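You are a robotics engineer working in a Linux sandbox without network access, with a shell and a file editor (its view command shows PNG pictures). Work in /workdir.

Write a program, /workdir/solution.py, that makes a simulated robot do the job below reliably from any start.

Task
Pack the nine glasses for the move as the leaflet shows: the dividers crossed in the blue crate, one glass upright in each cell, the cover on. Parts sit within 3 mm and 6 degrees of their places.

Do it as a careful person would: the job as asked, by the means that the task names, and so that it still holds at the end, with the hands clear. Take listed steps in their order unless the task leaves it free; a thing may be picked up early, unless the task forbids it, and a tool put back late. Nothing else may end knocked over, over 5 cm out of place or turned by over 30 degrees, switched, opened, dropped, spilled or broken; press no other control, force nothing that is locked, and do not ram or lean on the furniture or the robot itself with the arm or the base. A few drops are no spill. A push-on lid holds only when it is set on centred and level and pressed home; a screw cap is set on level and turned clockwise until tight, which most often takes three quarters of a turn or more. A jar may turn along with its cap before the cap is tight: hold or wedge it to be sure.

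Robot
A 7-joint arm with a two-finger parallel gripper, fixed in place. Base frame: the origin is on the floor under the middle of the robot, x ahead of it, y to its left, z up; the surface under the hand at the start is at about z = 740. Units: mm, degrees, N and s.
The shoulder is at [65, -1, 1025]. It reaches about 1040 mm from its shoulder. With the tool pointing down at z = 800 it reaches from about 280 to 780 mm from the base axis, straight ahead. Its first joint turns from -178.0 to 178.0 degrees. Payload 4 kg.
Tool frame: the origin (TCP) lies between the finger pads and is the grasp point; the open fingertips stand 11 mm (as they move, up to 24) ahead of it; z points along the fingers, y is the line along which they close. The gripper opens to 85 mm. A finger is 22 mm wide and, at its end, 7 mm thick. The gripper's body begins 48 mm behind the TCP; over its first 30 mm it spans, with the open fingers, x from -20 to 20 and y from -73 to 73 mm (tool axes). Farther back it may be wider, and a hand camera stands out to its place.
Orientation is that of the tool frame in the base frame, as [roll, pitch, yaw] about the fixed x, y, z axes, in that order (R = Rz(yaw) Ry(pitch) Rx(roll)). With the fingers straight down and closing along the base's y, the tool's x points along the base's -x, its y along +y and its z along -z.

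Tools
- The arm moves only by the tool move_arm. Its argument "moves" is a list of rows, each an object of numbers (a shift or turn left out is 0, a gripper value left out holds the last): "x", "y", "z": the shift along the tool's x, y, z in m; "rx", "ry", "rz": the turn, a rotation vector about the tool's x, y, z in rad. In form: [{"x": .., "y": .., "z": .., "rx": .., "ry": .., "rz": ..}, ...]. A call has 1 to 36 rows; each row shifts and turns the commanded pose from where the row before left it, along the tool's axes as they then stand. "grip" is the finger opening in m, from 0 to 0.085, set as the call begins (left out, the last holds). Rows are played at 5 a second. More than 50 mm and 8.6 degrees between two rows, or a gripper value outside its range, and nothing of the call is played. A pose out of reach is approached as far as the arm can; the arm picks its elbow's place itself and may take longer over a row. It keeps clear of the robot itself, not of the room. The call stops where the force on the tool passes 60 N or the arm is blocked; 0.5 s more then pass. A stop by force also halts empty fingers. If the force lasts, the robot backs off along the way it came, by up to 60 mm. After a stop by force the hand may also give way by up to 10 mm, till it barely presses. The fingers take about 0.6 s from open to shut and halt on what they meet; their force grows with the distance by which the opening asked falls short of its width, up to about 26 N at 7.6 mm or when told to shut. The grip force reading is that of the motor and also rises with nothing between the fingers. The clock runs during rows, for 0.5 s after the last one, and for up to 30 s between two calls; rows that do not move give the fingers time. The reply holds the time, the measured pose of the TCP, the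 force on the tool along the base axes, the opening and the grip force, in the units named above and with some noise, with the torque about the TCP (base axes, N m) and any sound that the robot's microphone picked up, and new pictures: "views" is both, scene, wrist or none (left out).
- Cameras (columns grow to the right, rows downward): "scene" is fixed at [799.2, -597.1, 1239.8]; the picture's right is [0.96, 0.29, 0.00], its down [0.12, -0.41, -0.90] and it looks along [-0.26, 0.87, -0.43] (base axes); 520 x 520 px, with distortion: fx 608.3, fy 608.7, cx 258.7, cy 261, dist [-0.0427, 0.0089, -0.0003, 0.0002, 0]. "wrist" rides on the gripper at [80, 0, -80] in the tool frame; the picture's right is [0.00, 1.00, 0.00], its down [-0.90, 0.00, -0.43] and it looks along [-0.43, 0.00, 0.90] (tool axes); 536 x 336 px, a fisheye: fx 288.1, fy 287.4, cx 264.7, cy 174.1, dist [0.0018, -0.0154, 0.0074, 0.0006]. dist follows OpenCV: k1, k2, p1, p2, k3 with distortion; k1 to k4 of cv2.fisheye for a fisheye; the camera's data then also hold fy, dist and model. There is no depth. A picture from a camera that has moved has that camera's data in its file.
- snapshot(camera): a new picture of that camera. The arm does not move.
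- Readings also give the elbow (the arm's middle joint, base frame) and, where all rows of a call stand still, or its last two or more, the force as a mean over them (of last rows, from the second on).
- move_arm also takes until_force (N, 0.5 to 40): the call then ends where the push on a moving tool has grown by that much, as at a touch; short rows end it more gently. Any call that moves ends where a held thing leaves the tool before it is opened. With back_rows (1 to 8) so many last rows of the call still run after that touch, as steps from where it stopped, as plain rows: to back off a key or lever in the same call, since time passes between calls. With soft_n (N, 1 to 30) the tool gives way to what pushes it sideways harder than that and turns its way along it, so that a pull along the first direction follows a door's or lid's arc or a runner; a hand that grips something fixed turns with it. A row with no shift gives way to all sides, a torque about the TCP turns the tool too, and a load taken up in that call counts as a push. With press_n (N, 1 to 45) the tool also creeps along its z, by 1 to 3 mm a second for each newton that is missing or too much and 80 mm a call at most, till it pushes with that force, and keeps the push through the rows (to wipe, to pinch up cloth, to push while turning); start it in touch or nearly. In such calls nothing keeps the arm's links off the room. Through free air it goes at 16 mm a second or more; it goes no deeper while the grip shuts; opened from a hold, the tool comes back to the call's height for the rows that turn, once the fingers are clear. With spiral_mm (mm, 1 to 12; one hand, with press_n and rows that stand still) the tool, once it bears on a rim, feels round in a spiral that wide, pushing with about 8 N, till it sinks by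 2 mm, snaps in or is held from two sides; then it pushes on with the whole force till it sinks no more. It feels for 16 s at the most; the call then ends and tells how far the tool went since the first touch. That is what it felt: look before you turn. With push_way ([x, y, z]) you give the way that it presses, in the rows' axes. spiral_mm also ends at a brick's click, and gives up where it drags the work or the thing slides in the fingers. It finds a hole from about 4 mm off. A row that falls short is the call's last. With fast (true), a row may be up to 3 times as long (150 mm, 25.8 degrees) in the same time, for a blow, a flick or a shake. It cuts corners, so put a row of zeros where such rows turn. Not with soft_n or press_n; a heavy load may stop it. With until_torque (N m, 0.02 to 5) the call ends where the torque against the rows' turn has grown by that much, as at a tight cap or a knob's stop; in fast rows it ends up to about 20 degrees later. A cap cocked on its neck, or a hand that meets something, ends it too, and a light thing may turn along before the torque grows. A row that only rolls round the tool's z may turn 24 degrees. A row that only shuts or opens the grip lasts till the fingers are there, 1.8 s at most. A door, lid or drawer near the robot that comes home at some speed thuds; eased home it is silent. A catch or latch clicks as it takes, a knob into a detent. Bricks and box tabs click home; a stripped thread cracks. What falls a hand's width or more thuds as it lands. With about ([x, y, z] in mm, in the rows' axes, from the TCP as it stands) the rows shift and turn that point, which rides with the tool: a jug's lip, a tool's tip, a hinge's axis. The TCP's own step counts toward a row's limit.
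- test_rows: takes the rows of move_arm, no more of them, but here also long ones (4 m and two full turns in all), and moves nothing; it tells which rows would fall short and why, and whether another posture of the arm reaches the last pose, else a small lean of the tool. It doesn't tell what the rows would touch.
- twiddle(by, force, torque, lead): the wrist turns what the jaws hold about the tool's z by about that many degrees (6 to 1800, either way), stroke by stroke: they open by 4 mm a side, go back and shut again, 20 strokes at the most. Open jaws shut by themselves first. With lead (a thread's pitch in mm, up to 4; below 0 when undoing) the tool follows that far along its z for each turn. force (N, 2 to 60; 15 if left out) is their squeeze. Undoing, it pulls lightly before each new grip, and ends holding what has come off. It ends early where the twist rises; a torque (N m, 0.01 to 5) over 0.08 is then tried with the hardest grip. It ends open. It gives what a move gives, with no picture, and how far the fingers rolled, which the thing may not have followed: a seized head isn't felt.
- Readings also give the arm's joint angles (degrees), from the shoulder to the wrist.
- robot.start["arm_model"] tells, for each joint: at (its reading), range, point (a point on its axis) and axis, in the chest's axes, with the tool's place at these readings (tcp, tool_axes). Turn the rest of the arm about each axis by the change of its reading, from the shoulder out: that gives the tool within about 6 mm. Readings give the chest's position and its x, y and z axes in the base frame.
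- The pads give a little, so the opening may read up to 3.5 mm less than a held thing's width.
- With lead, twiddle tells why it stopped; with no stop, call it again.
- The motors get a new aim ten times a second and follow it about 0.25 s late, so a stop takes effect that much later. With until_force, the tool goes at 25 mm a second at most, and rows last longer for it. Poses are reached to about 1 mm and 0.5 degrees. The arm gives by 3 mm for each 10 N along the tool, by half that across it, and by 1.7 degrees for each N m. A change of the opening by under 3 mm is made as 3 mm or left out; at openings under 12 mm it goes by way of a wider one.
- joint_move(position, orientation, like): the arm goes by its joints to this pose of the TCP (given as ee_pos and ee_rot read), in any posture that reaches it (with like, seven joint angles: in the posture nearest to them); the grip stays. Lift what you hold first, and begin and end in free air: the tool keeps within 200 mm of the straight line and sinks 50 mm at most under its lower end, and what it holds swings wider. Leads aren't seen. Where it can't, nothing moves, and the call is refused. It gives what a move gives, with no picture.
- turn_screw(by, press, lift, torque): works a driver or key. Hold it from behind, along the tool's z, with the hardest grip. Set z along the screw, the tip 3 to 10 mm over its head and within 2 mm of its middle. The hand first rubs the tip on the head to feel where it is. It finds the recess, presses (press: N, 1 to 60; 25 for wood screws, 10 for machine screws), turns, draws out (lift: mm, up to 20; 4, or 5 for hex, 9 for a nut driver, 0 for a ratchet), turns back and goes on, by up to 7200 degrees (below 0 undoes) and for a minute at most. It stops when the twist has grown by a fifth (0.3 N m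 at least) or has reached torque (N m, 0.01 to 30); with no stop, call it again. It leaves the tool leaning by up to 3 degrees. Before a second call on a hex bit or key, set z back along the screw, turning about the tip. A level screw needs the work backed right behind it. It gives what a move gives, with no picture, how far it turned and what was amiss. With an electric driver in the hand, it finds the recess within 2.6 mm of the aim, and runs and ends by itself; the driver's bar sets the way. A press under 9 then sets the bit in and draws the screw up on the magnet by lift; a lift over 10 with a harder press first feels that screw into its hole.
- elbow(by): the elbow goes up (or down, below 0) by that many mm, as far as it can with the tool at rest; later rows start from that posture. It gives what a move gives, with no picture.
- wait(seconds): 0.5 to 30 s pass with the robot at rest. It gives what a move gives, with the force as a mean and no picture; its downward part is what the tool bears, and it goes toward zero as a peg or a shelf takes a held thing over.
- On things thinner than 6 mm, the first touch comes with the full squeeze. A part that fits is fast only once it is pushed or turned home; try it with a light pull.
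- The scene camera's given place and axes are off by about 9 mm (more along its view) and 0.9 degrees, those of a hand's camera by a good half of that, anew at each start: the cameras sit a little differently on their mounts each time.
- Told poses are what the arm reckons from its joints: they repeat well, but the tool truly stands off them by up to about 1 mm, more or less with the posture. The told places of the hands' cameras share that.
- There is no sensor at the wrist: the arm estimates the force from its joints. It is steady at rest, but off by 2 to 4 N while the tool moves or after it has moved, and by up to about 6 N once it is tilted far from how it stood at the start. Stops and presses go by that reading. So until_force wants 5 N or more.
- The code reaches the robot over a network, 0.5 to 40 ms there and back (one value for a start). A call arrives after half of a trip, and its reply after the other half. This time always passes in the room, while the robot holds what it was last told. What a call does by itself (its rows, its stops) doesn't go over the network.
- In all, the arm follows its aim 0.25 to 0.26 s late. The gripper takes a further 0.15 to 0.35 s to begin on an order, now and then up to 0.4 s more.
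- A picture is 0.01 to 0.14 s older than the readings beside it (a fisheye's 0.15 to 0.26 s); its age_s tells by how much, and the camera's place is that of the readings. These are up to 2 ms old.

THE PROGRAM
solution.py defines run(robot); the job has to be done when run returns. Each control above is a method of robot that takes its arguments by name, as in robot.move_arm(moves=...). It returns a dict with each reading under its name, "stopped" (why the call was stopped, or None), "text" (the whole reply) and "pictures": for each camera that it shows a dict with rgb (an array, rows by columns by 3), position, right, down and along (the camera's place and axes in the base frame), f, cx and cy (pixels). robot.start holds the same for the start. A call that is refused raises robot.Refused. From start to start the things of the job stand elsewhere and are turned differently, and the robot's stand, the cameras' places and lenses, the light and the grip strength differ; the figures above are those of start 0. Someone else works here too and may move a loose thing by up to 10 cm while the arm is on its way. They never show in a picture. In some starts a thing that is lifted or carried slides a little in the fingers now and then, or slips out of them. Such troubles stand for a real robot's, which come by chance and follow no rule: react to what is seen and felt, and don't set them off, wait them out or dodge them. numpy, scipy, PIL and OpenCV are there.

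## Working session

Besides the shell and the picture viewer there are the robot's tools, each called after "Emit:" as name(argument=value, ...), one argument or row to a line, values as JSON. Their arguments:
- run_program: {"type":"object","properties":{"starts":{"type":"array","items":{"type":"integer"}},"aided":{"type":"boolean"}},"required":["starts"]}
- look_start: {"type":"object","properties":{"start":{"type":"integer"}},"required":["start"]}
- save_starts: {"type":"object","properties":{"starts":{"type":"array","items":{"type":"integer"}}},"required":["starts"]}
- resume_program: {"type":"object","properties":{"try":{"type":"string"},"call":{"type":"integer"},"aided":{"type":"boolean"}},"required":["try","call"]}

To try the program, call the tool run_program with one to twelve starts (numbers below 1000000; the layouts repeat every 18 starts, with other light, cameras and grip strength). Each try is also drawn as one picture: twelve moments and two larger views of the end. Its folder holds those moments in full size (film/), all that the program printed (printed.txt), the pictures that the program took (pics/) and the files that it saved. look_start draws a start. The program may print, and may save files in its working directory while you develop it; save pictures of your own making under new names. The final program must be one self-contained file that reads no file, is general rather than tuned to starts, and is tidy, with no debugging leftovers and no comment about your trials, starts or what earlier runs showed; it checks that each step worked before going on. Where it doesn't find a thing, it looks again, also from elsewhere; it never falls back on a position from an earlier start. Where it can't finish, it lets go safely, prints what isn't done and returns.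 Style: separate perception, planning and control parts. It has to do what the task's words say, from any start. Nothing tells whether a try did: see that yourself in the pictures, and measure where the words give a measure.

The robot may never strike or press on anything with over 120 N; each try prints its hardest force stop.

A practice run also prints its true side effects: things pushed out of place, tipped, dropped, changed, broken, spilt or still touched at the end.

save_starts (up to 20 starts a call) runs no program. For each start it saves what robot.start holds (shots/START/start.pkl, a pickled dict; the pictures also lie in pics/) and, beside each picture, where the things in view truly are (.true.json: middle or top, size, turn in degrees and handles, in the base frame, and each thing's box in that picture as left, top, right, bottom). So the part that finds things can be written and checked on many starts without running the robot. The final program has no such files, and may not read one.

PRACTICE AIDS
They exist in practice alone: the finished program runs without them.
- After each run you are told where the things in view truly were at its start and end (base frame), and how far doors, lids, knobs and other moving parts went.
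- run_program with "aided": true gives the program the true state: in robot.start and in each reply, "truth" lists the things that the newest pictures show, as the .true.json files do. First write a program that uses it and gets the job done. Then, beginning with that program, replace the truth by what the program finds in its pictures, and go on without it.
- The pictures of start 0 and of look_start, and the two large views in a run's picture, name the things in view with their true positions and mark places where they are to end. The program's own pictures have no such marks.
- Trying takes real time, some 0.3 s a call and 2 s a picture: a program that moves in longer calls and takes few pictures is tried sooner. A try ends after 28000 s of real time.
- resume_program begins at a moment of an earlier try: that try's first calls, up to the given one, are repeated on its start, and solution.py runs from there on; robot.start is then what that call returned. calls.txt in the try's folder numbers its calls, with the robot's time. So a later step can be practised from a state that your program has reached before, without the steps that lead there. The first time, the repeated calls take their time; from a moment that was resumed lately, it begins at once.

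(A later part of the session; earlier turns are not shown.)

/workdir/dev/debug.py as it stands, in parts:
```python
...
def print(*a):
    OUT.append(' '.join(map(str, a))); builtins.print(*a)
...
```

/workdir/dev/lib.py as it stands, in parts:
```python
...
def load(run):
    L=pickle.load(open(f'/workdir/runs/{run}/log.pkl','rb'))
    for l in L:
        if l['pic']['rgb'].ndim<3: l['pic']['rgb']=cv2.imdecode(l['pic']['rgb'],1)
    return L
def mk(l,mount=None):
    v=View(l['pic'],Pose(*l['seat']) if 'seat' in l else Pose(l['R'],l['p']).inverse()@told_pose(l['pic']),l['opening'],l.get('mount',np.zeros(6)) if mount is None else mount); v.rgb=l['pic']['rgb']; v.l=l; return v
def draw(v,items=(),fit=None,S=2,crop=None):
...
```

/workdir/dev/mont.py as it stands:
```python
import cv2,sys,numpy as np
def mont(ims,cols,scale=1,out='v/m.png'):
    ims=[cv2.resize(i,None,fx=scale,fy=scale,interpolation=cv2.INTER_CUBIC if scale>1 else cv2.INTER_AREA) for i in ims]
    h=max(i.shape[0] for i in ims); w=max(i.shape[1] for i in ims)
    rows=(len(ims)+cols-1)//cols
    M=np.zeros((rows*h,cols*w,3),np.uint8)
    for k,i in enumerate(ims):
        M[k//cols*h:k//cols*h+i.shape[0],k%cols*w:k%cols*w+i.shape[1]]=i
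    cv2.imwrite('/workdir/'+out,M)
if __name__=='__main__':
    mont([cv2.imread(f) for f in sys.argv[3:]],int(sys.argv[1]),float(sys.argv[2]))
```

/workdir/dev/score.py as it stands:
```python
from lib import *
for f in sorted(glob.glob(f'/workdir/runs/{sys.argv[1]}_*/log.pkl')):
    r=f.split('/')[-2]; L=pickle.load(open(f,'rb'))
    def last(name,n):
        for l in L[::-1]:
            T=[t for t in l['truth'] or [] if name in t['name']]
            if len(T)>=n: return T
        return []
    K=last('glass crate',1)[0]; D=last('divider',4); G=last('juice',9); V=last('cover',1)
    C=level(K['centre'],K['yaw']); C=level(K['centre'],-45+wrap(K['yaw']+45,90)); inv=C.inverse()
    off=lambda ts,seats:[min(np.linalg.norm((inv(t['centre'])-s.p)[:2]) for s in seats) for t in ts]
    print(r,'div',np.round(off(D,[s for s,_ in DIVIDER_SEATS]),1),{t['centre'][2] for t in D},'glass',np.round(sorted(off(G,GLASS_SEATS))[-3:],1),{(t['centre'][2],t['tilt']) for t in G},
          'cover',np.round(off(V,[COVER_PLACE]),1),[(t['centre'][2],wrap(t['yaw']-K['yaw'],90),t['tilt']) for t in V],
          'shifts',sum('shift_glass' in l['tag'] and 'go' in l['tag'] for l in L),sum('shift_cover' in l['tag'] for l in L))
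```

Emit:
run_program(
  starts=[64,65,66,67,68,69,70,71,72,73,74,98],
  aided=true,
)

```text
start 64: the program ran to its end; ended at 600 s after 370 calls; force stops 0; side effects: none; picture: runs/027_start64/film.png
truly, at the start (base frame, mm): card divider middle [610.0, 104.0, 777.0], turned 45.0 degrees; card divider middle [632.0, 82.0, 777.0], turned 45.0 degrees; card divider middle [654.0, 60.0, 777.0], turned 45.0 degrees; card divider middle [676.0, 38.0, 777.0], turned 45.0 degrees; juice glass middle [180.0, 376.0, 791.0], turned 49.0 degrees; juice glass middle [224.0, 438.0, 791.0], turned 3.0 degrees; juice glass middle [310.0, 479.0, 791.0], turned -45.0 degrees; juice glass middle [250.0, 301.0, 791.0], turned -45.0 degrees; juice glass middle [310.0, 361.0, 791.0], turned -45.0 degrees; juice glass middle [369.0, 420.0, 791.0], turned -45.0 degrees; juice glass middle [282.0, 213.0, 791.0], turned -22.0 degrees; juice glass middle [369.0, 301.0, 791.0], turned -45.0 degrees; juice glass middle [429.0, 361.0, 791.0], turned -45.0 degrees; crate cover middle [776.0, -73.0, 794.0], turned 63.0 degrees; glass crate middle [509.0, 205.0, 779.0], turned -45.0 degrees; black work board middle [534.0, 180.0, 754.0], turned -45.0 degrees
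truly, at the end (base frame, mm): crate cover middle [510.0, 205.0, 828.0], turned 135.0 degrees; glass crate middle [509.0, 205.0, 779.0], turned -45.0 degrees; black work board middle [534.0, 180.0, 754.0], turned -45.0 degrees; leaflet middle [766.0, 404.0, 873.0], turned -43.0 degrees
glass 2: the glass has moved
The crate is packed.
elbow [-271. -528.  436.] time 599.5 j7 129.2 pics 93

start 65: the program ran to its end; ended at 1147 s after 777 calls; force stops 0; side effects: none; picture: runs/027_start65/film.png
truly, at the start (base frame, mm): card divider middle [681.0, 175.0, 777.0], turned 45.0 degrees; card divider middle [703.0, 153.0, 777.0], turned 45.0 degrees; card divider middle [725.0, 131.0, 777.0], turned 45.0 degrees; card divider middle [747.0, 109.0, 777.0], turned 45.0 degrees; juice glass middle [250.0, 409.0, 791.0], turned 51.0 degrees; juice glass middle [326.0, 508.0, 791.0], turned 122.0 degrees; juice glass middle [380.0, 550.0, 791.0], turned -45.0 degrees; juice glass middle [321.0, 372.0, 791.0], turned -45.0 degrees; juice glass middle [380.0, 431.0, 791.0], turned -45.0 degrees; juice glass middle [440.0, 491.0, 791.0], turned -45.0 degrees; juice glass middle [164.0, 528.0, 764.0], turned -128.0 degrees; juice glass middle [516.0, 105.0, 791.0], turned 116.0 degrees; juice glass middle [295.0, 586.0, 779.0], turned 145.0 degrees; crate cover middle [837.0, -42.0, 794.0], turned -144.0 degrees
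truly, at the end (base frame, mm): card divider middle [601.0, 297.0, 782.0], turned -45.0 degrees; card divider middle [558.0, 255.0, 782.0], turned -45.0 degrees; card divider middle [602.0, 255.0, 782.0], turned 45.0 degrees; card divider middle [558.0, 297.0, 782.0], turned 45.0 degrees; juice glass middle [622.0, 233.0, 796.0], turned -17.0 degrees; juice glass middle [578.0, 275.0, 796.0], turned 67.0 degrees; juice glass middle [538.0, 318.0, 796.0], turned -105.0 degrees; juice glass middle [664.0, 276.0, 796.0], turned -97.0 degrees; juice glass middle [580.0, 360.0, 796.0], turned -97.0 degrees; juice glass middle [621.0, 318.0, 796.0], turned -97.0 degrees; juice glass middle [400.0, 463.0, 791.0], turned 127.0 degrees; juice glass middle [556.0, 187.0, 846.0], turned 123.0 degrees; juice glass middle [496.0, 276.0, 796.0], turned 77.0 degrees; crate cover middle [837.0, -42.0, 794.0], turned -144.0 degrees; glass crate middle [579.0, 276.0, 779.0], turned -45.0 degrees; black work board middle [605.0, 251.0, 754.0], turned -45.0 degrees
glass 1: the part slipped out of the fingers
glass 8: the part does not go all the way down
glass 8: the part does not go all the way down
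glass 8: the part does not go all the way down
glass 8: the part does not go all the way down
glass 8: the part does not go all the way down
glass 8: the part does not go all the way down
glass 8: the part does not go all the way down
glass 8: the part does not go all the way down
glass 8: the glass is not between the fingers
glass 8: the part does not go all the way down
Not done: glass 8, glass 9, checking the cells, the cover
elbow [-369. -583.  331.] time 1146.5 j7 128.8 pics 199

start 66: the program ran to its end; ended at 609 s after 394 calls; force stops 0; side effects: none; picture: runs/027_start66/film.png
truly, at the start (base frame, mm): card divider middle [646.0, 69.0, 777.0], turned 45.0 degrees; card divider middle [667.0, 47.0, 777.0], turned 45.0 degrees; card divider middle [689.0, 25.0, 777.0], turned 45.0 degrees; card divider middle [711.0, 3.0, 777.0], turned 45.0 degrees; juice glass middle [226.0, 325.0, 791.0], turned -45.0 degrees; juice glass middle [298.0, 357.0, 791.0], turned 134.0 degrees; juice glass middle [345.0, 444.0, 791.0], turned -45.0 degrees; juice glass middle [286.0, 266.0, 791.0], turned -45.0 degrees; juice glass middle [366.0, 311.0, 791.0], turned 91.0 degrees; juice glass middle [404.0, 385.0, 791.0], turned -45.0 degrees; juice glass middle [496.0, 15.0, 791.0], turned -140.0 degrees; juice glass middle [352.0, 161.0, 791.0], turned -137.0 degrees; juice glass middle [157.0, 462.0, 764.0], turned -168.0 degrees; crate cover middle [873.0, -108.0, 794.0], turned 48.0 degrees; glass crate middle [544.0, 170.0, 779.0], turned -45.0 degrees; black work board middle [569.0, 145.0, 754.0], turned -45.0 degrees
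truly, at the end (base frame, mm): crate cover middle [544.0, 170.0, 828.0], turned 135.0 degrees; glass crate middle [545.0, 170.0, 779.0], turned -45.0 degrees; black work board middle [569.0, 145.0, 754.0], turned -45.0 degrees; leaflet middle [768.0, 414.0, 873.0], turned -46.0 degrees
The crate is packed.
elbow [-389. -546.  350.] time 609.4 j7 122.9 pics 90

start 67: the program ran to its end; ended at 596 s after 393 calls; force stops 0; side effects: none; picture: runs/027_start67/film.png
truly, at the start (base frame, mm): card divider middle [610.0, 245.0, 777.0], turned 45.0 degrees; card divider middle [632.0, 224.0, 777.0], turned 45.0 degrees; card divider middle [654.0, 202.0, 777.0], turned 45.0 degrees; card divider middle [676.0, 180.0, 777.0], turned 45.0 degrees; juice glass middle [155.0, 546.0, 791.0], turned -89.0 degrees; juice glass middle [251.0, 390.0, 791.0], turned -118.0 degrees; juice glass middle [290.0, 674.0, 791.0], turned -50.0 degrees; juice glass middle [216.0, 474.0, 791.0], turned -116.0 degrees; juice glass middle [310.0, 502.0, 791.0], turned -45.0 degrees; juice glass middle [369.0, 562.0, 791.0], turned -45.0 degrees; juice glass middle [431.0, 216.0, 791.0], turned -101.0 degrees; juice glass middle [369.0, 443.0, 791.0], turned -45.0 degrees; juice glass middle [428.0, 502.0, 791.0], turned -45.0 degrees; crate cover middle [778.0, 31.0, 794.0], turned -62.0 degrees; glass crate middle [509.0, 347.0, 779.0], turned -45.0 degrees; black work board middle [534.0, 322.0, 754.0], turned -45.0 degrees
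truly, at the end (base frame, mm): crate cover middle [510.0, 347.0, 828.0], turned -45.0 degrees; glass crate middle [509.0, 347.0, 779.0], turned -45.0 degrees; black work board middle [534.0, 322.0, 754.0], turned -45.0 degrees; leaflet middle [764.0, 526.0, 873.0], turned -44.0 degrees
The crate is packed.
elbow [-230. -535.  426.] time 595.5 j7 121.5 pics 91

start 68: the program ran to its end; ended at 670 s after 441 calls; force stops 0; side effects: none; picture: runs/027_start68/film.png
truly, at the start (base frame, mm): card divider middle [716.0, 139.0, 777.0], turned 45.0 degrees; card divider middle [738.0, 118.0, 777.0], turned 45.0 degrees; card divider middle [760.0, 96.0, 777.0], turned 45.0 degrees; card divider middle [782.0, 74.0, 777.0], turned 45.0 degrees; juice glass middle [458.0, 375.0, 791.0], turned 153.0 degrees; juice glass middle [329.0, 490.0, 791.0], turned -39.0 degrees; juice glass middle [416.0, 515.0, 791.0], turned -45.0 degrees; juice glass middle [356.0, 337.0, 791.0], turned -45.0 degrees; juice glass middle [378.0, 425.0, 791.0], turned 180.0 degrees; juice glass middle [475.0, 455.0, 791.0], turned -45.0 degrees; juice glass middle [561.0, 77.0, 791.0], turned -37.0 degrees; juice glass middle [488.0, 150.0, 791.0], turned -128.0 degrees; juice glass middle [193.0, 478.0, 764.0], turned -136.0 degrees; crate cover middle [861.0, -65.0, 794.0], turned -168.0 degrees
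truly, at the end (base frame, mm): crate cover middle [616.0, 241.0, 828.0], turned 135.0 degrees; glass crate middle [615.0, 241.0, 779.0], turned -45.0 degrees; black work board middle [640.0, 216.0, 754.0], turned -45.0 degrees; leaflet middle [831.0, 499.0, 873.0], turned -49.0 degrees
glass 6: the glass has moved
The crate is packed.
elbow [-405. -540.  339.] time 670.0 j7 126.3 pics 105

start 69: the program ran to its end; ended at 617 s after 411 calls; force stops 0; side effects: none; picture: runs/027_start69/film.png
truly, at the start (base frame, mm): card divider middle [575.0, 139.0, 777.0], turned 45.0 degrees; card divider middle [597.0, 117.0, 777.0], turned 45.0 degrees; card divider middle [619.0, 96.0, 777.0], turned 45.0 degrees; card divider middle [641.0, 74.0, 777.0], turned 45.0 degrees; juice glass middle [134.0, 397.0, 791.0], turned -15.0 degrees; juice glass middle [215.0, 455.0, 791.0], turned -45.0 degrees; juice glass middle [274.0, 515.0, 791.0], turned -45.0 degrees; juice glass middle [197.0, 299.0, 791.0], turned 93.0 degrees; juice glass middle [274.0, 396.0, 791.0], turned -45.0 degrees; juice glass middle [334.0, 455.0, 791.0], turned -45.0 degrees; juice glass middle [421.0, 67.0, 791.0], turned -39.0 degrees; juice glass middle [300.0, 315.0, 791.0], turned 53.0 degrees; juice glass middle [393.0, 396.0, 791.0], turned -45.0 degrees; crate cover middle [759.0, -10.0, 794.0], turned 128.0 degrees; black work board middle [498.0, 216.0, 754.0], turned -45.0 degrees; glass crate middle [474.0, 241.0, 779.0], turned -45.0 degrees
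truly, at the end (base frame, mm): crate cover middle [472.0, 241.0, 828.0], turned 135.0 degrees; glass crate middle [474.0, 241.0, 779.0], turned -45.0 degrees; black work board middle [498.0, 216.0, 754.0], turned -45.0 degrees; leaflet middle [733.0, 438.0, 873.0], turned -41.0 degrees
divider 4: the part slipped out of the fingers
glass 1: the glass is not between the fingers
The crate is packed.
elbow [-199. -499.  435.] time 617.2 j7 123.8 pics 103

start 70: the program ran to its end; ended at 585 s after 384 calls; force stops 0; side effects: none; picture: runs/027_start70/film.png
truly, at the start (base frame, mm): card divider middle [575.0, 139.0, 777.0], turned 45.0 degrees; card divider middle [597.0, 117.0, 777.0], turned 45.0 degrees; card divider middle [619.0, 96.0, 777.0], turned 45.0 degrees; card divider middle [641.0, 74.0, 777.0], turned 45.0 degrees; juice glass middle [132.0, 443.0, 791.0], turned -126.0 degrees; juice glass middle [229.0, 479.0, 791.0], turned -59.0 degrees; juice glass middle [210.0, 631.0, 764.0], turned -134.0 degrees; juice glass middle [212.0, 359.0, 791.0], turned -157.0 degrees; juice glass middle [274.0, 396.0, 791.0], turned -45.0 degrees; juice glass middle [334.0, 455.0, 791.0], turned -45.0 degrees; juice glass middle [241.0, 243.0, 791.0], turned -111.0 degrees; juice glass middle [414.0, 63.0, 791.0], turned 111.0 degrees; juice glass middle [393.0, 396.0, 791.0], turned -45.0 degrees; crate cover middle [798.0, -32.0, 794.0], turned -79.0 degrees; glass crate middle [474.0, 241.0, 779.0], turned -45.0 degrees; black work board middle [498.0, 216.0, 754.0], turned -45.0 degrees
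truly, at the end (base frame, mm): crate cover middle [474.0, 240.0, 828.0], turned -45.0 degrees; glass crate middle [474.0, 240.0, 779.0], turned -45.0 degrees; black work board middle [498.0, 216.0, 754.0], turned -45.0 degrees; leaflet middle [719.0, 484.0, 873.0], turned -43.0 degrees
The crate is packed.
elbow [-326. -507.  357.] time 585.0 j7 127.0 pics 90

start 71: the program ran to its end; ended at 559 s after 359 calls; force stops 0; side effects: none; picture: runs/027_start71/film.png
truly, at the start (base frame, mm): card divider middle [504.0, 210.0, 777.0], turned 45.0 degrees; card divider middle [526.0, 188.0, 777.0], turned 45.0 degrees; card divider middle [548.0, 166.0, 777.0], turned 45.0 degrees; card divider middle [570.0, 144.0, 777.0], turned 45.0 degrees; juice glass middle [85.0, 467.0, 791.0], turned -45.0 degrees; juice glass middle [119.0, 566.0, 791.0], turned -53.0 degrees; juice glass middle [161.0, 627.0, 791.0], turned -113.0 degrees; juice glass middle [120.0, 390.0, 791.0], turned -22.0 degrees; juice glass middle [204.0, 467.0, 791.0], turned -45.0 degrees; juice glass middle [263.0, 526.0, 791.0], turned -45.0 degrees; juice glass middle [204.0, 348.0, 791.0], turned -45.0 degrees; juice glass middle [263.0, 407.0, 791.0], turned -45.0 degrees; juice glass middle [313.0, 180.0, 791.0], turned -83.0 degrees; crate cover middle [680.0, -33.0, 794.0], turned -171.0 degrees; glass crate middle [403.0, 311.0, 779.0], turned -45.0 degrees; black work board middle [428.0, 286.0, 754.0], turned -45.0 degrees
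truly, at the end (base frame, mm): crate cover middle [404.0, 311.0, 828.0], turned -135.0 degrees; glass crate middle [403.0, 311.0, 779.0], turned -45.0 degrees; black work board middle [428.0, 286.0, 754.0], turned -45.0 degrees; leaflet middle [643.0, 499.0, 873.0], turned -47.0 degrees
The crate is packed.
elbow [-225. -549.  450.] time 559.1 j7 134.6 pics 85

start 72: the program ran to its end; ended at 716 s after 469 calls; force stops 0; side effects: none; picture: runs/027_start72/film.png
truly, at the start (base frame, mm): card divider middle [610.0, 175.0, 777.0], turned 45.0 degrees; card divider middle [632.0, 153.0, 777.0], turned 45.0 degrees; card divider middle [654.0, 131.0, 777.0], turned 45.0 degrees; card divider middle [676.0, 109.0, 777.0], turned 45.0 degrees; juice glass middle [135.0, 449.0, 791.0], turned 47.0 degrees; juice glass middle [238.0, 515.0, 791.0], turned -9.0 degrees; juice glass middle [310.0, 550.0, 791.0], turned -45.0 degrees; juice glass middle [224.0, 387.0, 791.0], turned -91.0 degrees; juice glass middle [298.0, 427.0, 791.0], turned 50.0 degrees; juice glass middle [369.0, 491.0, 791.0], turned -45.0 degrees; juice glass middle [288.0, 262.0, 791.0], turned 9.0 degrees; juice glass middle [369.0, 372.0, 791.0], turned -45.0 degrees; juice glass middle [403.0, 185.0, 791.0], turned 45.0 degrees; crate cover middle [793.0, 27.0, 794.0], turned -24.0 degrees
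truly, at the end (base frame, mm): crate cover middle [510.0, 275.0, 828.0], turned 45.0 degrees; glass crate middle [509.0, 276.0, 779.0], turned -45.0 degrees; black work board middle [534.0, 251.0, 754.0], turned -45.0 degrees; leaflet middle [777.0, 483.0, 873.0], turned -41.0 degrees
divider 1: the part slipped out of the fingers
glass 5: the part slipped out of the fingers
glass 5: the part slipped out of the fingers
The crate is packed.
elbow [-217. -524.  438.] time 715.7 j7 129.6 pics 124

start 73: the program ran to its end; ended at 591 s after 388 calls; force stops 0; side effects: none; picture: runs/027_start73/film.png
truly, at the start (base frame, mm): card divider middle [716.0, 139.0, 777.0], turned 45.0 degrees; card divider middle [738.0, 118.0, 777.0], turned 45.0 degrees; card divider middle [760.0, 96.0, 777.0], turned 45.0 degrees; card divider middle [782.0, 74.0, 777.0], turned 45.0 degrees; juice glass middle [363.0, 541.0, 791.0], turned -128.0 degrees; juice glass middle [321.0, 478.0, 791.0], turned -119.0 degrees; juice glass middle [419.0, 599.0, 791.0], turned 59.0 degrees; juice glass middle [356.0, 337.0, 791.0], turned -45.0 degrees; juice glass middle [419.0, 379.0, 791.0], turned 140.0 degrees; juice glass middle [475.0, 455.0, 791.0], turned -45.0 degrees; juice glass middle [172.0, 464.0, 764.0], turned -131.0 degrees; juice glass middle [400.0, 276.0, 791.0], turned -9.0 degrees; juice glass middle [534.0, 396.0, 791.0], turned -45.0 degrees; crate cover middle [870.0, -63.0, 794.0], turned 161.0 degrees; glass crate middle [615.0, 241.0, 779.0], turned -45.0 degrees; black work board middle [640.0, 216.0, 754.0], turned -45.0 degrees
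truly, at the end (base frame, mm): crate cover middle [616.0, 241.0, 828.0], turned -135.0 degrees; glass crate middle [615.0, 241.0, 779.0], turned -45.0 degrees; black work board middle [640.0, 216.0, 754.0], turned -45.0 degrees; leaflet middle [858.0, 457.0, 873.0], turned -44.0 degrees
The crate is packed.
elbow [-401. -538.  340.] time 591.4 j7 123.0 pics 91

start 74: the program ran to its end; ended at 768 s after 497 calls; force stops 0; side effects: none; picture: runs/027_start74/film.png
truly, at the start (base frame, mm): card divider middle [610.0, 104.0, 777.0], turned 45.0 degrees; card divider middle [632.0, 82.0, 777.0], turned 45.0 degrees; card divider middle [654.0, 60.0, 777.0], turned 45.0 degrees; card divider middle [676.0, 38.0, 777.0], turned 45.0 degrees; juice glass middle [191.0, 361.0, 791.0], turned -45.0 degrees; juice glass middle [243.0, 405.0, 791.0], turned -32.0 degrees; juice glass middle [254.0, 613.0, 764.0], turned -137.0 degrees; juice glass middle [248.0, 288.0, 791.0], turned 132.0 degrees; juice glass middle [310.0, 361.0, 791.0], turned -45.0 degrees; juice glass middle [369.0, 420.0, 791.0], turned -45.0 degrees; juice glass middle [217.0, 574.0, 764.0], turned 37.0 degrees; juice glass middle [122.0, 491.0, 764.0], turned 40.0 degrees; juice glass middle [428.0, 361.0, 791.0], turned -45.0 degrees; crate cover middle [718.0, -117.0, 794.0], turned -147.0 degrees; glass crate middle [509.0, 205.0, 779.0], turned -45.0 degrees; black work board middle [534.0, 180.0, 754.0], turned -45.0 degrees
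truly, at the end (base frame, mm): crate cover middle [509.0, 206.0, 828.0], turned -135.0 degrees; glass crate middle [509.0, 205.0, 779.0], turned -45.0 degrees; black work board middle [534.0, 180.0, 754.0], turned -45.0 degrees; leaflet middle [737.0, 463.0, 873.0], turned -50.0 degrees
glass 7: the glass has moved
The crate is packed.
elbow [-307. -534.  243.] time 767.6 j7 144.8 pics 114

start 98: the program ran to its end; ended at 594 s after 387 calls; force stops 0; side effects: none; picture: runs/027_start98/film.png
truly, at the start (base frame, mm): card divider middle [610.0, 104.0, 777.0], turned 45.0 degrees; card divider middle [632.0, 82.0, 777.0], turned 45.0 degrees; card divider middle [654.0, 60.0, 777.0], turned 45.0 degrees; card divider middle [676.0, 38.0, 777.0], turned 45.0 degrees; juice glass middle [127.0, 371.0, 791.0], turned 126.0 degrees; juice glass middle [250.0, 420.0, 791.0], turned -45.0 degrees; juice glass middle [315.0, 563.0, 791.0], turned 35.0 degrees; juice glass middle [239.0, 283.0, 791.0], turned -117.0 degrees; juice glass middle [317.0, 372.0, 791.0], turned 56.0 degrees; juice glass middle [369.0, 420.0, 791.0], turned -45.0 degrees; juice glass middle [192.0, 564.0, 764.0], turned 45.0 degrees; juice glass middle [391.0, 301.0, 791.0], turned 43.0 degrees; juice glass middle [436.0, 42.0, 791.0], turned 3.0 degrees; crate cover middle [762.0, -145.0, 794.0], turned -9.0 degrees; glass crate middle [509.0, 205.0, 779.0], turned -45.0 degrees; black work board middle [534.0, 180.0, 754.0], turned -45.0 degrees
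truly, at the end (base frame, mm): crate cover middle [510.0, 205.0, 828.0], turned 45.0 degrees; glass crate middle [509.0, 205.0, 779.0], turned -45.0 degrees; black work board middle [534.0, 180.0, 754.0], turned -45.0 degrees; leaflet middle [760.0, 406.0, 873.0], turned -42.0 degrees
The crate is packed.
elbow [-363. -531.  355.] time 593.8 j7 120.0 pics 91
```

```bash
cd /workdir/dev; python score.py 027; grep -n "glass 8" ../runs/027_start65/out.txt | head -3; n=$(grep -n "^glass 8" ../runs/027_start65/out.txt | head -1 | cut -d: -f1); sed -n "$((n-50)),$((n+45))p" ../runs/027_start65/out.txt | cut -c1-230
```

```text
027_start64 div [0.2 0.2 0.2 0.2] {782.0} glass [1.1 1.1 1.4] {(796.0, 0)} cover [1.] [(828.0, 0.0, 0)] shifts 0 0
027_start65 div [1.1 0.2 2.1 0.2] {782.0} glass [ 1.4  1.5 24.5] {(796.0, 0), (887.0, 0), (846.0, 0)} cover [409.5] [(794.0, -9.0, 0)] shifts 0 0
027_start66 div [0.2 0.2 0.9 0.2] {782.0} glass [2.  2.1 2.3] {(796.0, 0)} cover [1.] [(828.0, 0.0, 0)] shifts 0 0
027_start67 div [0.2 1.1 0.2 0.2] {782.0} glass [1.  1.1 1.4] {(796.0, 0)} cover [1.] [(828.0, 0.0, 0)] shifts 2 0
027_start68 div [0.2 1.1 0.2 1.1] {782.0} glass [1.3 1.4 2.3] {(796.0, 0)} cover [1.] [(828.0, 0.0, 0)] shifts 1 0
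027_start69 div [0.2 1.6 0.9 1.4] {782.0} glass [1.1 1.1 1.5] {(796.0, 0)} cover [2.] [(828.0, 0.0, 0)] shifts 0 0
027_start70 div [0.2 0.2 0.9 0.2] {782.0} glass [1.1 1.3 1.5] {(796.0, 0)} cover [0.] [(828.0, 0.0, 0)] shifts 0 0
027_start71 div [0.2 0.2 0.2 0.9] {782.0} glass [1.  1.1 1.4] {(796.0, 0)} cover [1.] [(828.0, 0.0, 0)] shifts 0 0
027_start72 div [1.1 0.9 0.2 0.9] {782.0} glass [1.4 1.5 1.5] {(796.0, 0)} cover [1.4] [(828.0, 0.0, 0)] shifts 1 0
027_start73 div [0.2 1.1 2.4 0.9] {782.0} glass [1.  1.1 2.3] {(796.0, 0)} cover [1.] [(828.0, 0.0, 0)] shifts 0 0
027_start74 div [0.2 0.2 0.9 0.9] {782.0} glass [1.3 1.5 1.5] {(796.0, 0)} cover [1.] [(828.0, 0.0, 0)] shifts 1 0
027_start98 div [0.2 0.2 1.1 0.9] {782.0} glass [1.4 1.5 2.1] {(796.0, 0)} cover [1.] [(828.0, 0.0, 0)] shifts 0 0
212:glass 8: the part does not go all the way down
236:glass 8: the part does not go all the way down
260:glass 8: the part does not go all the way down
    call 294 t=445.9 pack_glass/fill_cell/advance_glass/insert_glass/lower p=[621.9, 233.4, 833.1] F=[0.0, 0.2, 1.1] op=48.1 stop=stopped in row 21: the force on the tool changed by as much  
    #74 call 299 pack_glass/fill_cell/advance_glass/insert_glass 
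      fit 0.85 [no glass stands in the] in crate [59.9  0.7 -8.6] up [0. 0.] - truth [-0.   0.7  0.4] tilt 0
      CELL 5 views 1 seen [0.9 0. ] 0.9 true [ 1.1 -1. ] 1.5
    #75 call 301 pack_glass/fill_cell/advance_glass/insert_glass/close_in/go 
      fit 0.91 [the glass has moved] in crate [-420.7   18.2  -25.6] up [0. 0.] - truth [0.2 0.5 0.4] tilt 0
    call 306 t=462.8 pack_glass/fill_cell/advance_glass/insert_glass/take_glass/surround p=[295.6, 586.4, 816.7] F=[-0.1, -1.4, 0.8] op=66.5 stop=None 
    #76 call 307 pack_glass/fill_cell/advance_glass/insert_glass/take_glass 
      fit 0.60 [the glass is not betwe] in crate [-420.7   18.7  -25.6] up [0. 0.] - truth [0.6 0.8 0.4] tilt 0
    call 308 SLOW 1.9 rows 1
    #77 call 310 pack_glass/fill_cell/advance_glass/insert_glass/hold_glass 
      fit 0.54 [the glass is not betwe] in crate [-420.5   18.5  -25.6] up [0. 0.] - truth [0.6 0.6 0.4] tilt 0
    #78 call 313 pack_glass/fill_cell/advance_glass/insert_glass/align 
      fit 0.77 [the part does not sit ] in crate [-58.8 -59.1  81.9] up [-0.2 -0. ] - truth [ 0.8 -0.   0. ] tilt 0
    call 318 t=480.4 pack_glass/fill_cell/advance_glass/insert_glass/lower p=[496.7, 276.4, 834.1] F=[0.4, -0.5, 1.5] op=48.3 stop=stopped in row 21: the force on the tool changed by as much  
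    #79 call 323 pack_glass/fill_cell/advance_glass/insert_glass 
      fit 0.97 [no glass stands in the] in crate [-59.  -58.5  -8.6] up [0. 0.] - truth [0.6 0.8 0.4] tilt 0
      CELL 6 views 1 seen [0.8 0.3] 0.9 true [ 0.9 -0.2] 0.9
    call 324 SLOW 5.7 rows 16
    #80 call 325 pack_glass/fill_cell/advance_glass/bring_over/close_in/go 
      fit 0.82 [the glass has moved] in crate [-471.4 -116.7  -40.4] up [57.3  0. ] - truth [0.6 0.2 0.7] tilt 89
    call 330 t=498.2 pack_glass/fill_cell/advance_glass/bring_over/take_glass/surround p=[164.5, 528.3, 774.9] F=[-0.1, -1.3, 1.9] op=62.8 stop=None 
    #81 call 331 pack_glass/fill_cell/advance_glass/bring_over/take_glass 
      fit 0.58 [the glass is not betwe] in crate [-471.7 -116.8  -40.3] up [57.3  0. ] - truth [0.3 0.3 0.7] tilt 89
    call 332 SLOW 1.8 rows 1
    call 336 t=511.2 pack_glass/fill_cell/advance_glass/bring_over/lower p=[396.3, 460.5, 787.3] F=[0.8, -0.7, 0.0] op=47.6 stop=stopped in row 7: the force on the tool changed by as much a 
    #82 call 343 pack_glass/fill_cell/advance_glass/stand_up/close_in/go JOINTS [2.7, 72.0, -53.7, 71.4, 4.4, 61.9, 100.0] model [ 46.6  74.3 132.8]
      fit 0.72 [the glass has moved] in crate [-259.1    0.3  -28.3] up [57.3  0. ] - truth [ 1.2 -0.8  0.8] tilt 89
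    call 346 t=525.1 pack_glass/fill_cell/advance_glass/stand_up/take_glass/surround p=[402.5, 454.8, 780.5] F=[-1.2, -4.0, -0.9] op=66.0 stop=None 
    #83 call 347 pack_glass/fill_cell/advance_glass/stand_up/take_glass JOINTS [6.1, 75.3, -52.9, 74.0, 5.1, 54.8, 100.1] model [ 50.4  68.8 135.9]
      fit 0.75 [the glass is not betwe] in crate [-258.2    0.3  -28.3] up [57.3 -0. ] - truth [ 1.8 -1.5  0.8] tilt 89
    #84 call 350 pack_glass/fill_cell/advance_glass/stand_up/hold_glass JOINTS [6.2, 75.1, -52.8, 73.9, 5.1, 55.0, 99.8] model [ 50.1  68.7 135.3]
      fit 0.84 [the glass is not betwe] in crate [-258.     0.9  -28.3] up [57.3  0. ] - truth [ 1.4 -1.2  0.8] tilt 89
    #85 call 353 pack_glass/fill_cell/advance_glass/stand_up/align 
      fit 0.97 [the part does not sit ] in crate [-257.7    0.6   -0.1] up [-3.3  0.1] - truth [0.4 0.3 2. ] tilt 3
    #86 call 356 pack_glass/fill_cell/advance_glass/stand_up/align 
      fit 0.98 [the part does not sit ] in crate [-259.5    0.1    0.9] up [-0.  -0.1] - truth [-0.2  0.3  1. ] tilt 0
    call 361 t=541.5 pack_glass/fill_cell/advance_glass/stand_up/lower p=[391.2, 465.0, 801.9] F=[1.0, 0.4, 0.8] op=47.1 stop=stopped in row 6: the force on the tool changed by as much a 
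    #87 call 368 pack_glass/fill_cell/advance_glass/insert_glass/close_in/go 
      fit 0.93 [the glass has moved] in crate [-259.9   -0.1  -13.6] up [0. 0.] - truth [0.3 0.4 0.4] tilt 0
    call 369 t=556.1 pack_glass/fill_cell/advance_glass/insert_glass/take_glass/surround p=[396.7, 460.6, 827.4] F=[-1.2, -0.2, 0.8] op=66.5 stop=None 
    #88 call 370 pack_glass/fill_cell/advance_glass/insert_glass/take_glass 
      fit 0.40 [the glass is not betwe] in crate [-259.8    0.8  -13.6] up [0. 0.] - truth [1.  1.  0.4] tilt 0
    call 371 SLOW 2.0 rows 1
    #89 call 373 pack_glass/fill_cell/advance_glass/insert_glass/hold_glass 
      fit 0.57 [the glass is not betwe] in crate [-259.7   -0.7  -13.6] up [0. 0.] - truth [ 0.1 -0.1 -0.6] tilt 0
    #90 call 376 pack_glass/fill_cell/advance_glass/insert_glass/align 
      fit 0.53 [the part does not sit ] in crate [  0.  -57.7  82.6] up [-0.9 -0.2] - truth [ 0.4 -0.  -0.3] tilt 1
    call 381 t=570.1 pack_glass/fill_cell/advance_glass/insert_glass/lower p=[537.7, 234.3, 906.2] F=[-0.8, 0.4, 1.0] op=48.8 stop=stopped in row 7: the force on the tool changed by as much a 
    call 384 t=573.6 pack_glass/fill_cell/advance_glass/insert_glass/lower p=[537.6, 234.1, 906.0] F=[-1.1, 0.3, 0.0] op=48.8 stop=stopped in row 4: the force on the tool changed by as much a 
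glass 8: the part does not go all the way down
    call 388 t=582.3 let_go p=[396.0, 460.6, 827.3] F=[0.7, -0.5, 1.6] op=48.8 stop=stopped in row 14: the force on the tool changed by as much  
    #91 call 395 pack_glass/recount/check_crate/look_down/look/go 
    #92 call 397 pack_glass/recount/look_down/look/go 
    #93 call 399 pack_glass/recount/look_down/look/go 
    #94 call 401 pack_glass/recount/look_down/look/go 
    #95 call 403 pack_glass/recount/look_down/look/go 
    #96 call 405 pack_glass/recount/look_down/look/go 
    #97 call 407 pack_glass/recount/look_down/look/go 
    #98 call 409 pack_glass/recount/look_down/look/go 
    crate [579.8 276.2 805.1] -45.09 mount [-2.1 -0.6  6.  -0.6 -0.2  0.4] cover None dividers []
    glasses 1 [(-261, 0, 'up')]
    call 410 SLOW 6.4 rows 12
    #99 call 411 pack_glass/fill_cell/advance_glass/insert_glass/close_in/go 
      fit 0.91 [the glass has moved] in crate [-260.5    0.5  -13.6] up [0. 0.] - truth [1.3 0.1 0.4] tilt 0
    call 416 t=623.6 pack_glass/fill_cell/advance_glass/insert_glass/take_glass/surround p=[396.0, 460.8, 828.0] F=[1.5, -1.7, 2.4] op=66.0 stop=None 
    #100 call 417 pack_glass/fill_cell/advance_glass/insert_glass/take_glass 
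      fit 0.66 [the glass is not betwe] in crate [-260.4    0.6  -13.6] up [0. 0.] - truth [1.3 0.  0.4] tilt 0
    #101 call 420 pack_glass/fill_cell/advance_glass/insert_glass/hold_glass 
      fit 0.57 [the glass is not betwe] in crate [-260.4    0.5  -13.6] up [0. 0.] - truth [ 1.3 -0.1  0.4] tilt 0
    #102 call 423 pack_glass/fill_cell/advance_glass/insert_glass/align 
      fit 0.54 [the part does not sit ] in crate [  0.4 -59.   83.5] up [-0.2 -0. ] - truth [ 0.  -0.1 -0.4] tilt 0
    call 428 t=637.5 pack_glass/fill_cell/advance_glass/insert_glass/lower p=[537.8, 234.1, 906.0] F=[-0.4, -1.7, 0.8] op=48.8 stop=stopped in row 7: the force on the tool changed by as much a 
    call 431 t=641.0 pack_glass/fill_cell/advance_glass/insert_glass/lower p=[538.0, 234.3, 906.0] F=[0.7, -0.9, 1.1] op=48.8 stop=stopped in row 4: the force on the tool changed by as much a 
glass 8: the part does not go all the way down
    call 435 t=649.4 let_go p=[395.4, 462.3, 828.1] F=[-1.2, -1.2, 6.3] op=48.8 stop=None 
    #103 call 441 pack_glass/recount/check_crate/look_down/look/go 
    #104 call 443 pack_glass/recount/look_down/look/go 
    #105 call 445 pack_glass/recount/look_down/look/go 
    #106 call 447 pack_glass/recount/look_down/look/go 
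    #107 call 449 pack_glass/recount/look_down/look/go 
    #108 call 451 pack_glass/recount/look_down/look/go 
    #109 call 453 pack_glass/recount/look_down/look/go 
    #110 call 455 pack_glass/recount/look_down/look/go 
    crate [579.8 276.1 805.1] -45.11 mount [-2.1 -0.6  6.  -0.6 -0.2  0.4] cover None dividers []
    glasses 1 [(-262, 0, 'up')]
    call 456 SLOW 6.6 rows 12
    #111 call 457 pack_glass/fill_cell/advance_glass/insert_glass/close_in/go 
      fit 0.91 [the glass has moved] in crate [-262.1    1.2  -13.6] up [0. 0.] - truth [0.6 0.6 0.4] tilt 0
    call 459 t=686.8 pack_glass/fill_cell/advance_glass/insert_glass/take_glass/surround p=[395.2, 462.8, 828.7] F=[-1.0, -2.0, 1.5] op=66.5 stop=None 
    #112 call 460 pack_glass/fill_cell/advance_glass/insert_glass/take_glass 
      fit 0.63 [the glass is not betwe] in crate [-262.     1.3  -13.6] up [0. 0.] - truth [0.8 0.6 0.4] tilt 0
    #113 call 463 pack_glass/fill_cell/advance_glass/insert_glass/hold_glass 
      fit 0.60 [the glass is not betwe] in crate [-261.8    1.4  -13.6] up [0. 0.] - truth [1.  0.6 0.4] tilt 0
    #114 call 466 pack_glass/fill_cell/advance_glass/insert_glass/align 
      fit 0.61 [the part does not sit ] in crate [ -0.4 -58.5  82.7] up [-0.4 -0.3] - truth [ 0.7  0.6 -0.2] tilt 0
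```

View /workdir/runs/027_start65/film.png

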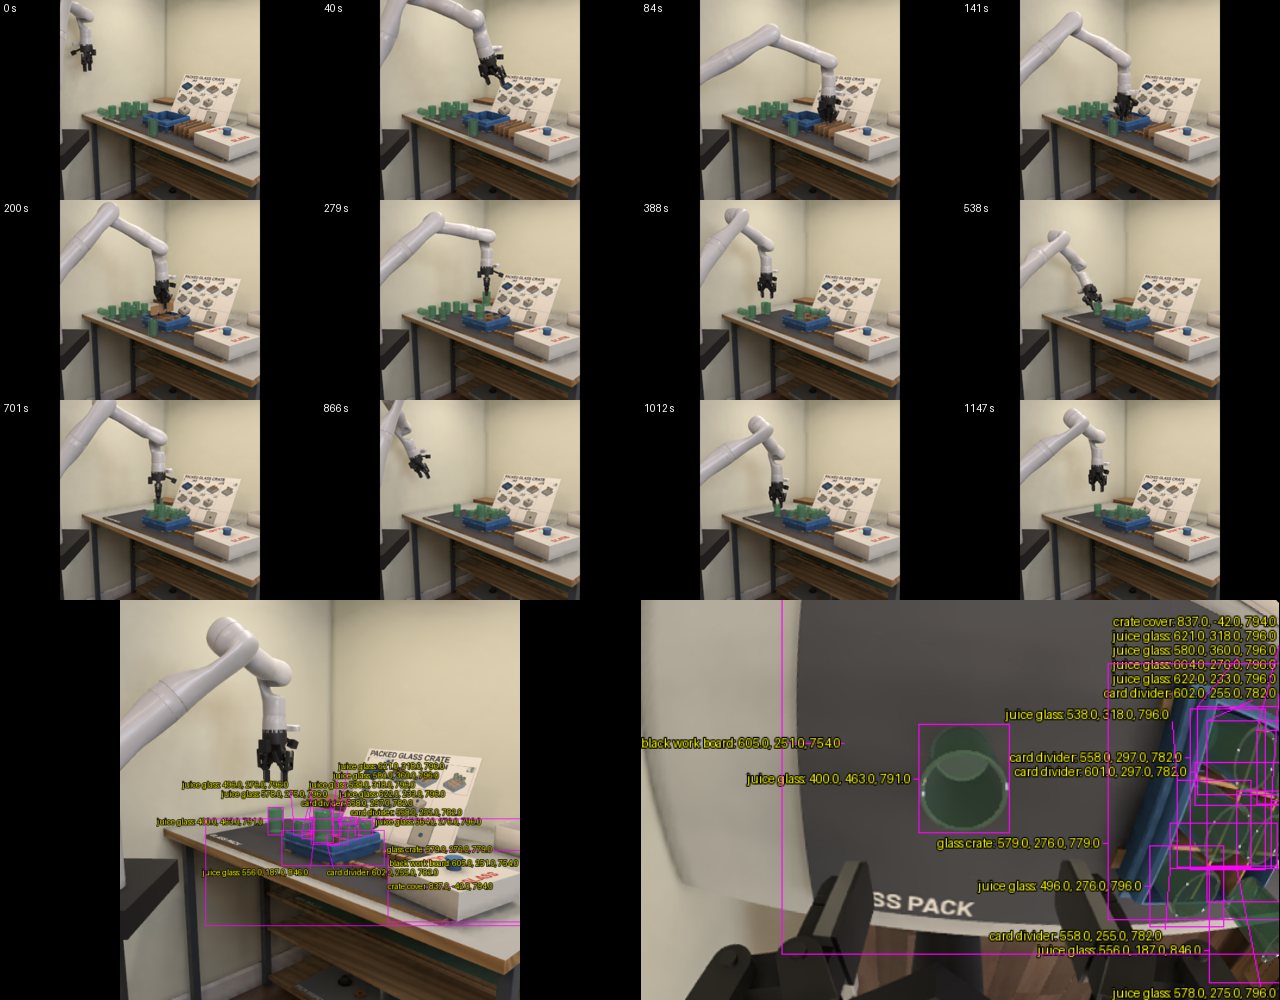

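```bash
cd /workdir/dev; n=$(grep -n "^glass 1" ../runs/027_start65/out.txt | head -1 | cut -d: -f1); sed -n "$((n-12)),$((n+14))p" ../runs/027_start65/out.txt | cut -c1-260; grep -n "^1[345][0-9]\b" ../runs/027_start65/calls.txt | sed -n 1,25p | cut -c1-200; python - <<'E'
from lib import *
L=load('027_start65')
ims=[draw(mk(L[i]),[],None,1) for i in (36,37,38,90)]
mont(ims,2,1.3)
for i in (35,36,37): print(i,L[i]['tag'],[(t['centre'],t['tilt']) for t in L[i]['truth'] if 'juice' in t['name']])
E
```

```text
    #31 call 133 set_divider/divider_in/look/go 
    #32 call 135 set_divider/divider_in/look/go 
      top 0.86 [-0.   0.8 -0.8] 0.2
    #33 call 137 pack_glass/fill_cell/advance_glass/insert_glass/close_in/go 
      fit 0.95 [the glass has moved] in crate [  76.5 -165.7  -13.6] up [0. 0.] - truth [0.8 0.2 0.4] tilt 0
    call 139 t=222.9 pack_glass/fill_cell/advance_glass/insert_glass/take_glass/surround p=[516.3, 105.6, 828.5] F=[-0.9, -0.4, 1.5] op=66.0 stop=None 
    #34 call 140 pack_glass/fill_cell/advance_glass/insert_glass/take_glass 
      fit 0.72 [the glass is not betwe] in crate [  76.5 -165.5  -13.6] up [0. 0.] - truth [0.9 0.4 0.4] tilt 0
    call 141 SLOW 1.8 rows 1
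    #35 call 143 pack_glass/fill_cell/advance_glass/insert_glass/hold_glass 
      fit 0.63 [the glass is not betwe] in crate [  76.2 -165.6  -13.6] up [0. 0.] - truth [0.6 0.5 0.4] tilt 0
    call 145 t=228.7 pack_glass/fill_cell/advance_glass/insert_glass/carry p=[560.7, 278.8, 924.0] F=[-0.3, -1.5, -0.1] op=38.0 stop=stopped in row 6: the held thing left the tool; the commande 
glass 1: the part slipped out of the fingers
    #36 call 150 pack_glass/recount/check_crate/look_down/look/go 
    #37 call 152 pack_glass/recount/look_down/look/go 
    #38 call 154 pack_glass/recount/look_down/look/go 
    #39 call 156 pack_glass/recount/look_down/look/go 
    #40 call 158 pack_glass/recount/look_down/look/go 
    #41 call 160 pack_glass/recount/look_down/look/go 
    #42 call 162 pack_glass/recount/look_down/look/go 
    #43 call 164 pack_glass/recount/look_down/look/go 
    crate [579.8 276.2 805.1] -45.11 mount [-2.1 -0.6  6.  -0.6 -0.2  0.4] cover None dividers []
    glasses 8 [(-251, 52, 'up'), (-472, -116, 135), (-251, -31, 'up'), (-334, 52, 'up'), (-250, -115, 'up'), (-344, -16, 'up'), (-420, 17, 'up'), (-327, -139, 'up')]
    call 165 SLOW 10.1 rows 12
    #44 call 166 pack_glass/fill_cell/advance_glass/insert_glass/close_in/go 
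      fit 0.87 [the glass has moved] in crate [-250.7  -31.2  -13.6] up [0. 0.] - truth [0.8 0.9 0.4] tilt 0
    call 167 t=267.5 pack_glass/fill_cell/advance_glass/insert_glass/take_glass/surround p=[380.7, 432.0, 828.4] F=[-0.3, -0.4, 0.6] op=66.0 stop=None 
130:130 210.1 s move_arm
131:131 211.1 s move_arm
132:132 212.9 s move_arm
133:133 212.9 s snapshot
134:134 214.9 s move_arm
135:135 214.9 s snapshot
136:136 219.0 s move_arm
137:137 219.0 s snapshot
138:138 220.2 s move_arm
139:139 222.9 s move_arm
140:140 223.0 s snapshot
141:141 224.7 s move_arm
142:142 225.6 s move_arm
143:143 225.6 s snapshot
144:144 227.2 s move_arm
145:145 228.7 s move_arm
146:146 229.8 s wait
147:147 231.1 s move_arm
148:148 232.0 s move_arm
149:149 235.1 s move_arm
150:150 235.2 s snapshot
151:151 238.1 s move_arm
152:152 238.1 s snapshot
153:153 240.5 s move_arm
154:154 240.5 s snapshot
35 pack_glass/fill_cell/advance_glass/insert_glass/hold_glass [([250.0, 409.0, 791.0], 0), ([326.0, 508.0, 791.0], 0), ([380.0, 550.0, 791.0], 0), ([321.0, 372.0, 791.0], 0), ([380.0, 431.0, 791.0], 0), ([440.0, 491.0, 791.0], 0), ([164.0, 528.0, 764.0], 89), ([516.0, 105.0, 791.0], 0), ([295.0, 586.0, 779.0], 0)]
36 pack_glass/recount/check_crate/look_down/look/go [([250.0, 409.0, 791.0], 0), ([326.0, 508.0, 791.0], 0), ([380.0, 550.0, 791.0], 0), ([321.0, 372.0, 791.0], 0), ([380.0, 431.0, 791.0], 0), ([440.0, 491.0, 791.0], 0), ([164.0, 528.0, 764.0], 89), ([547.0, 200.0, 846.0], 0), ([295.0, 586.0, 779.0], 0)]
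37 pack_glass/recount/look_down/look/go [([250.0, 409.0, 791.0], 0), ([326.0, 508.0, 791.0], 0), ([380.0, 550.0, 791.0], 0), ([321.0, 372.0, 791.0], 0), ([380.0, 431.0, 791.0], 0), ([440.0, 491.0, 791.0], 0), ([164.0, 528.0, 764.0], 89), ([547.0, 200.0, 846.0], 0), ([295.0, 586.0, 779.0], 0)]
```

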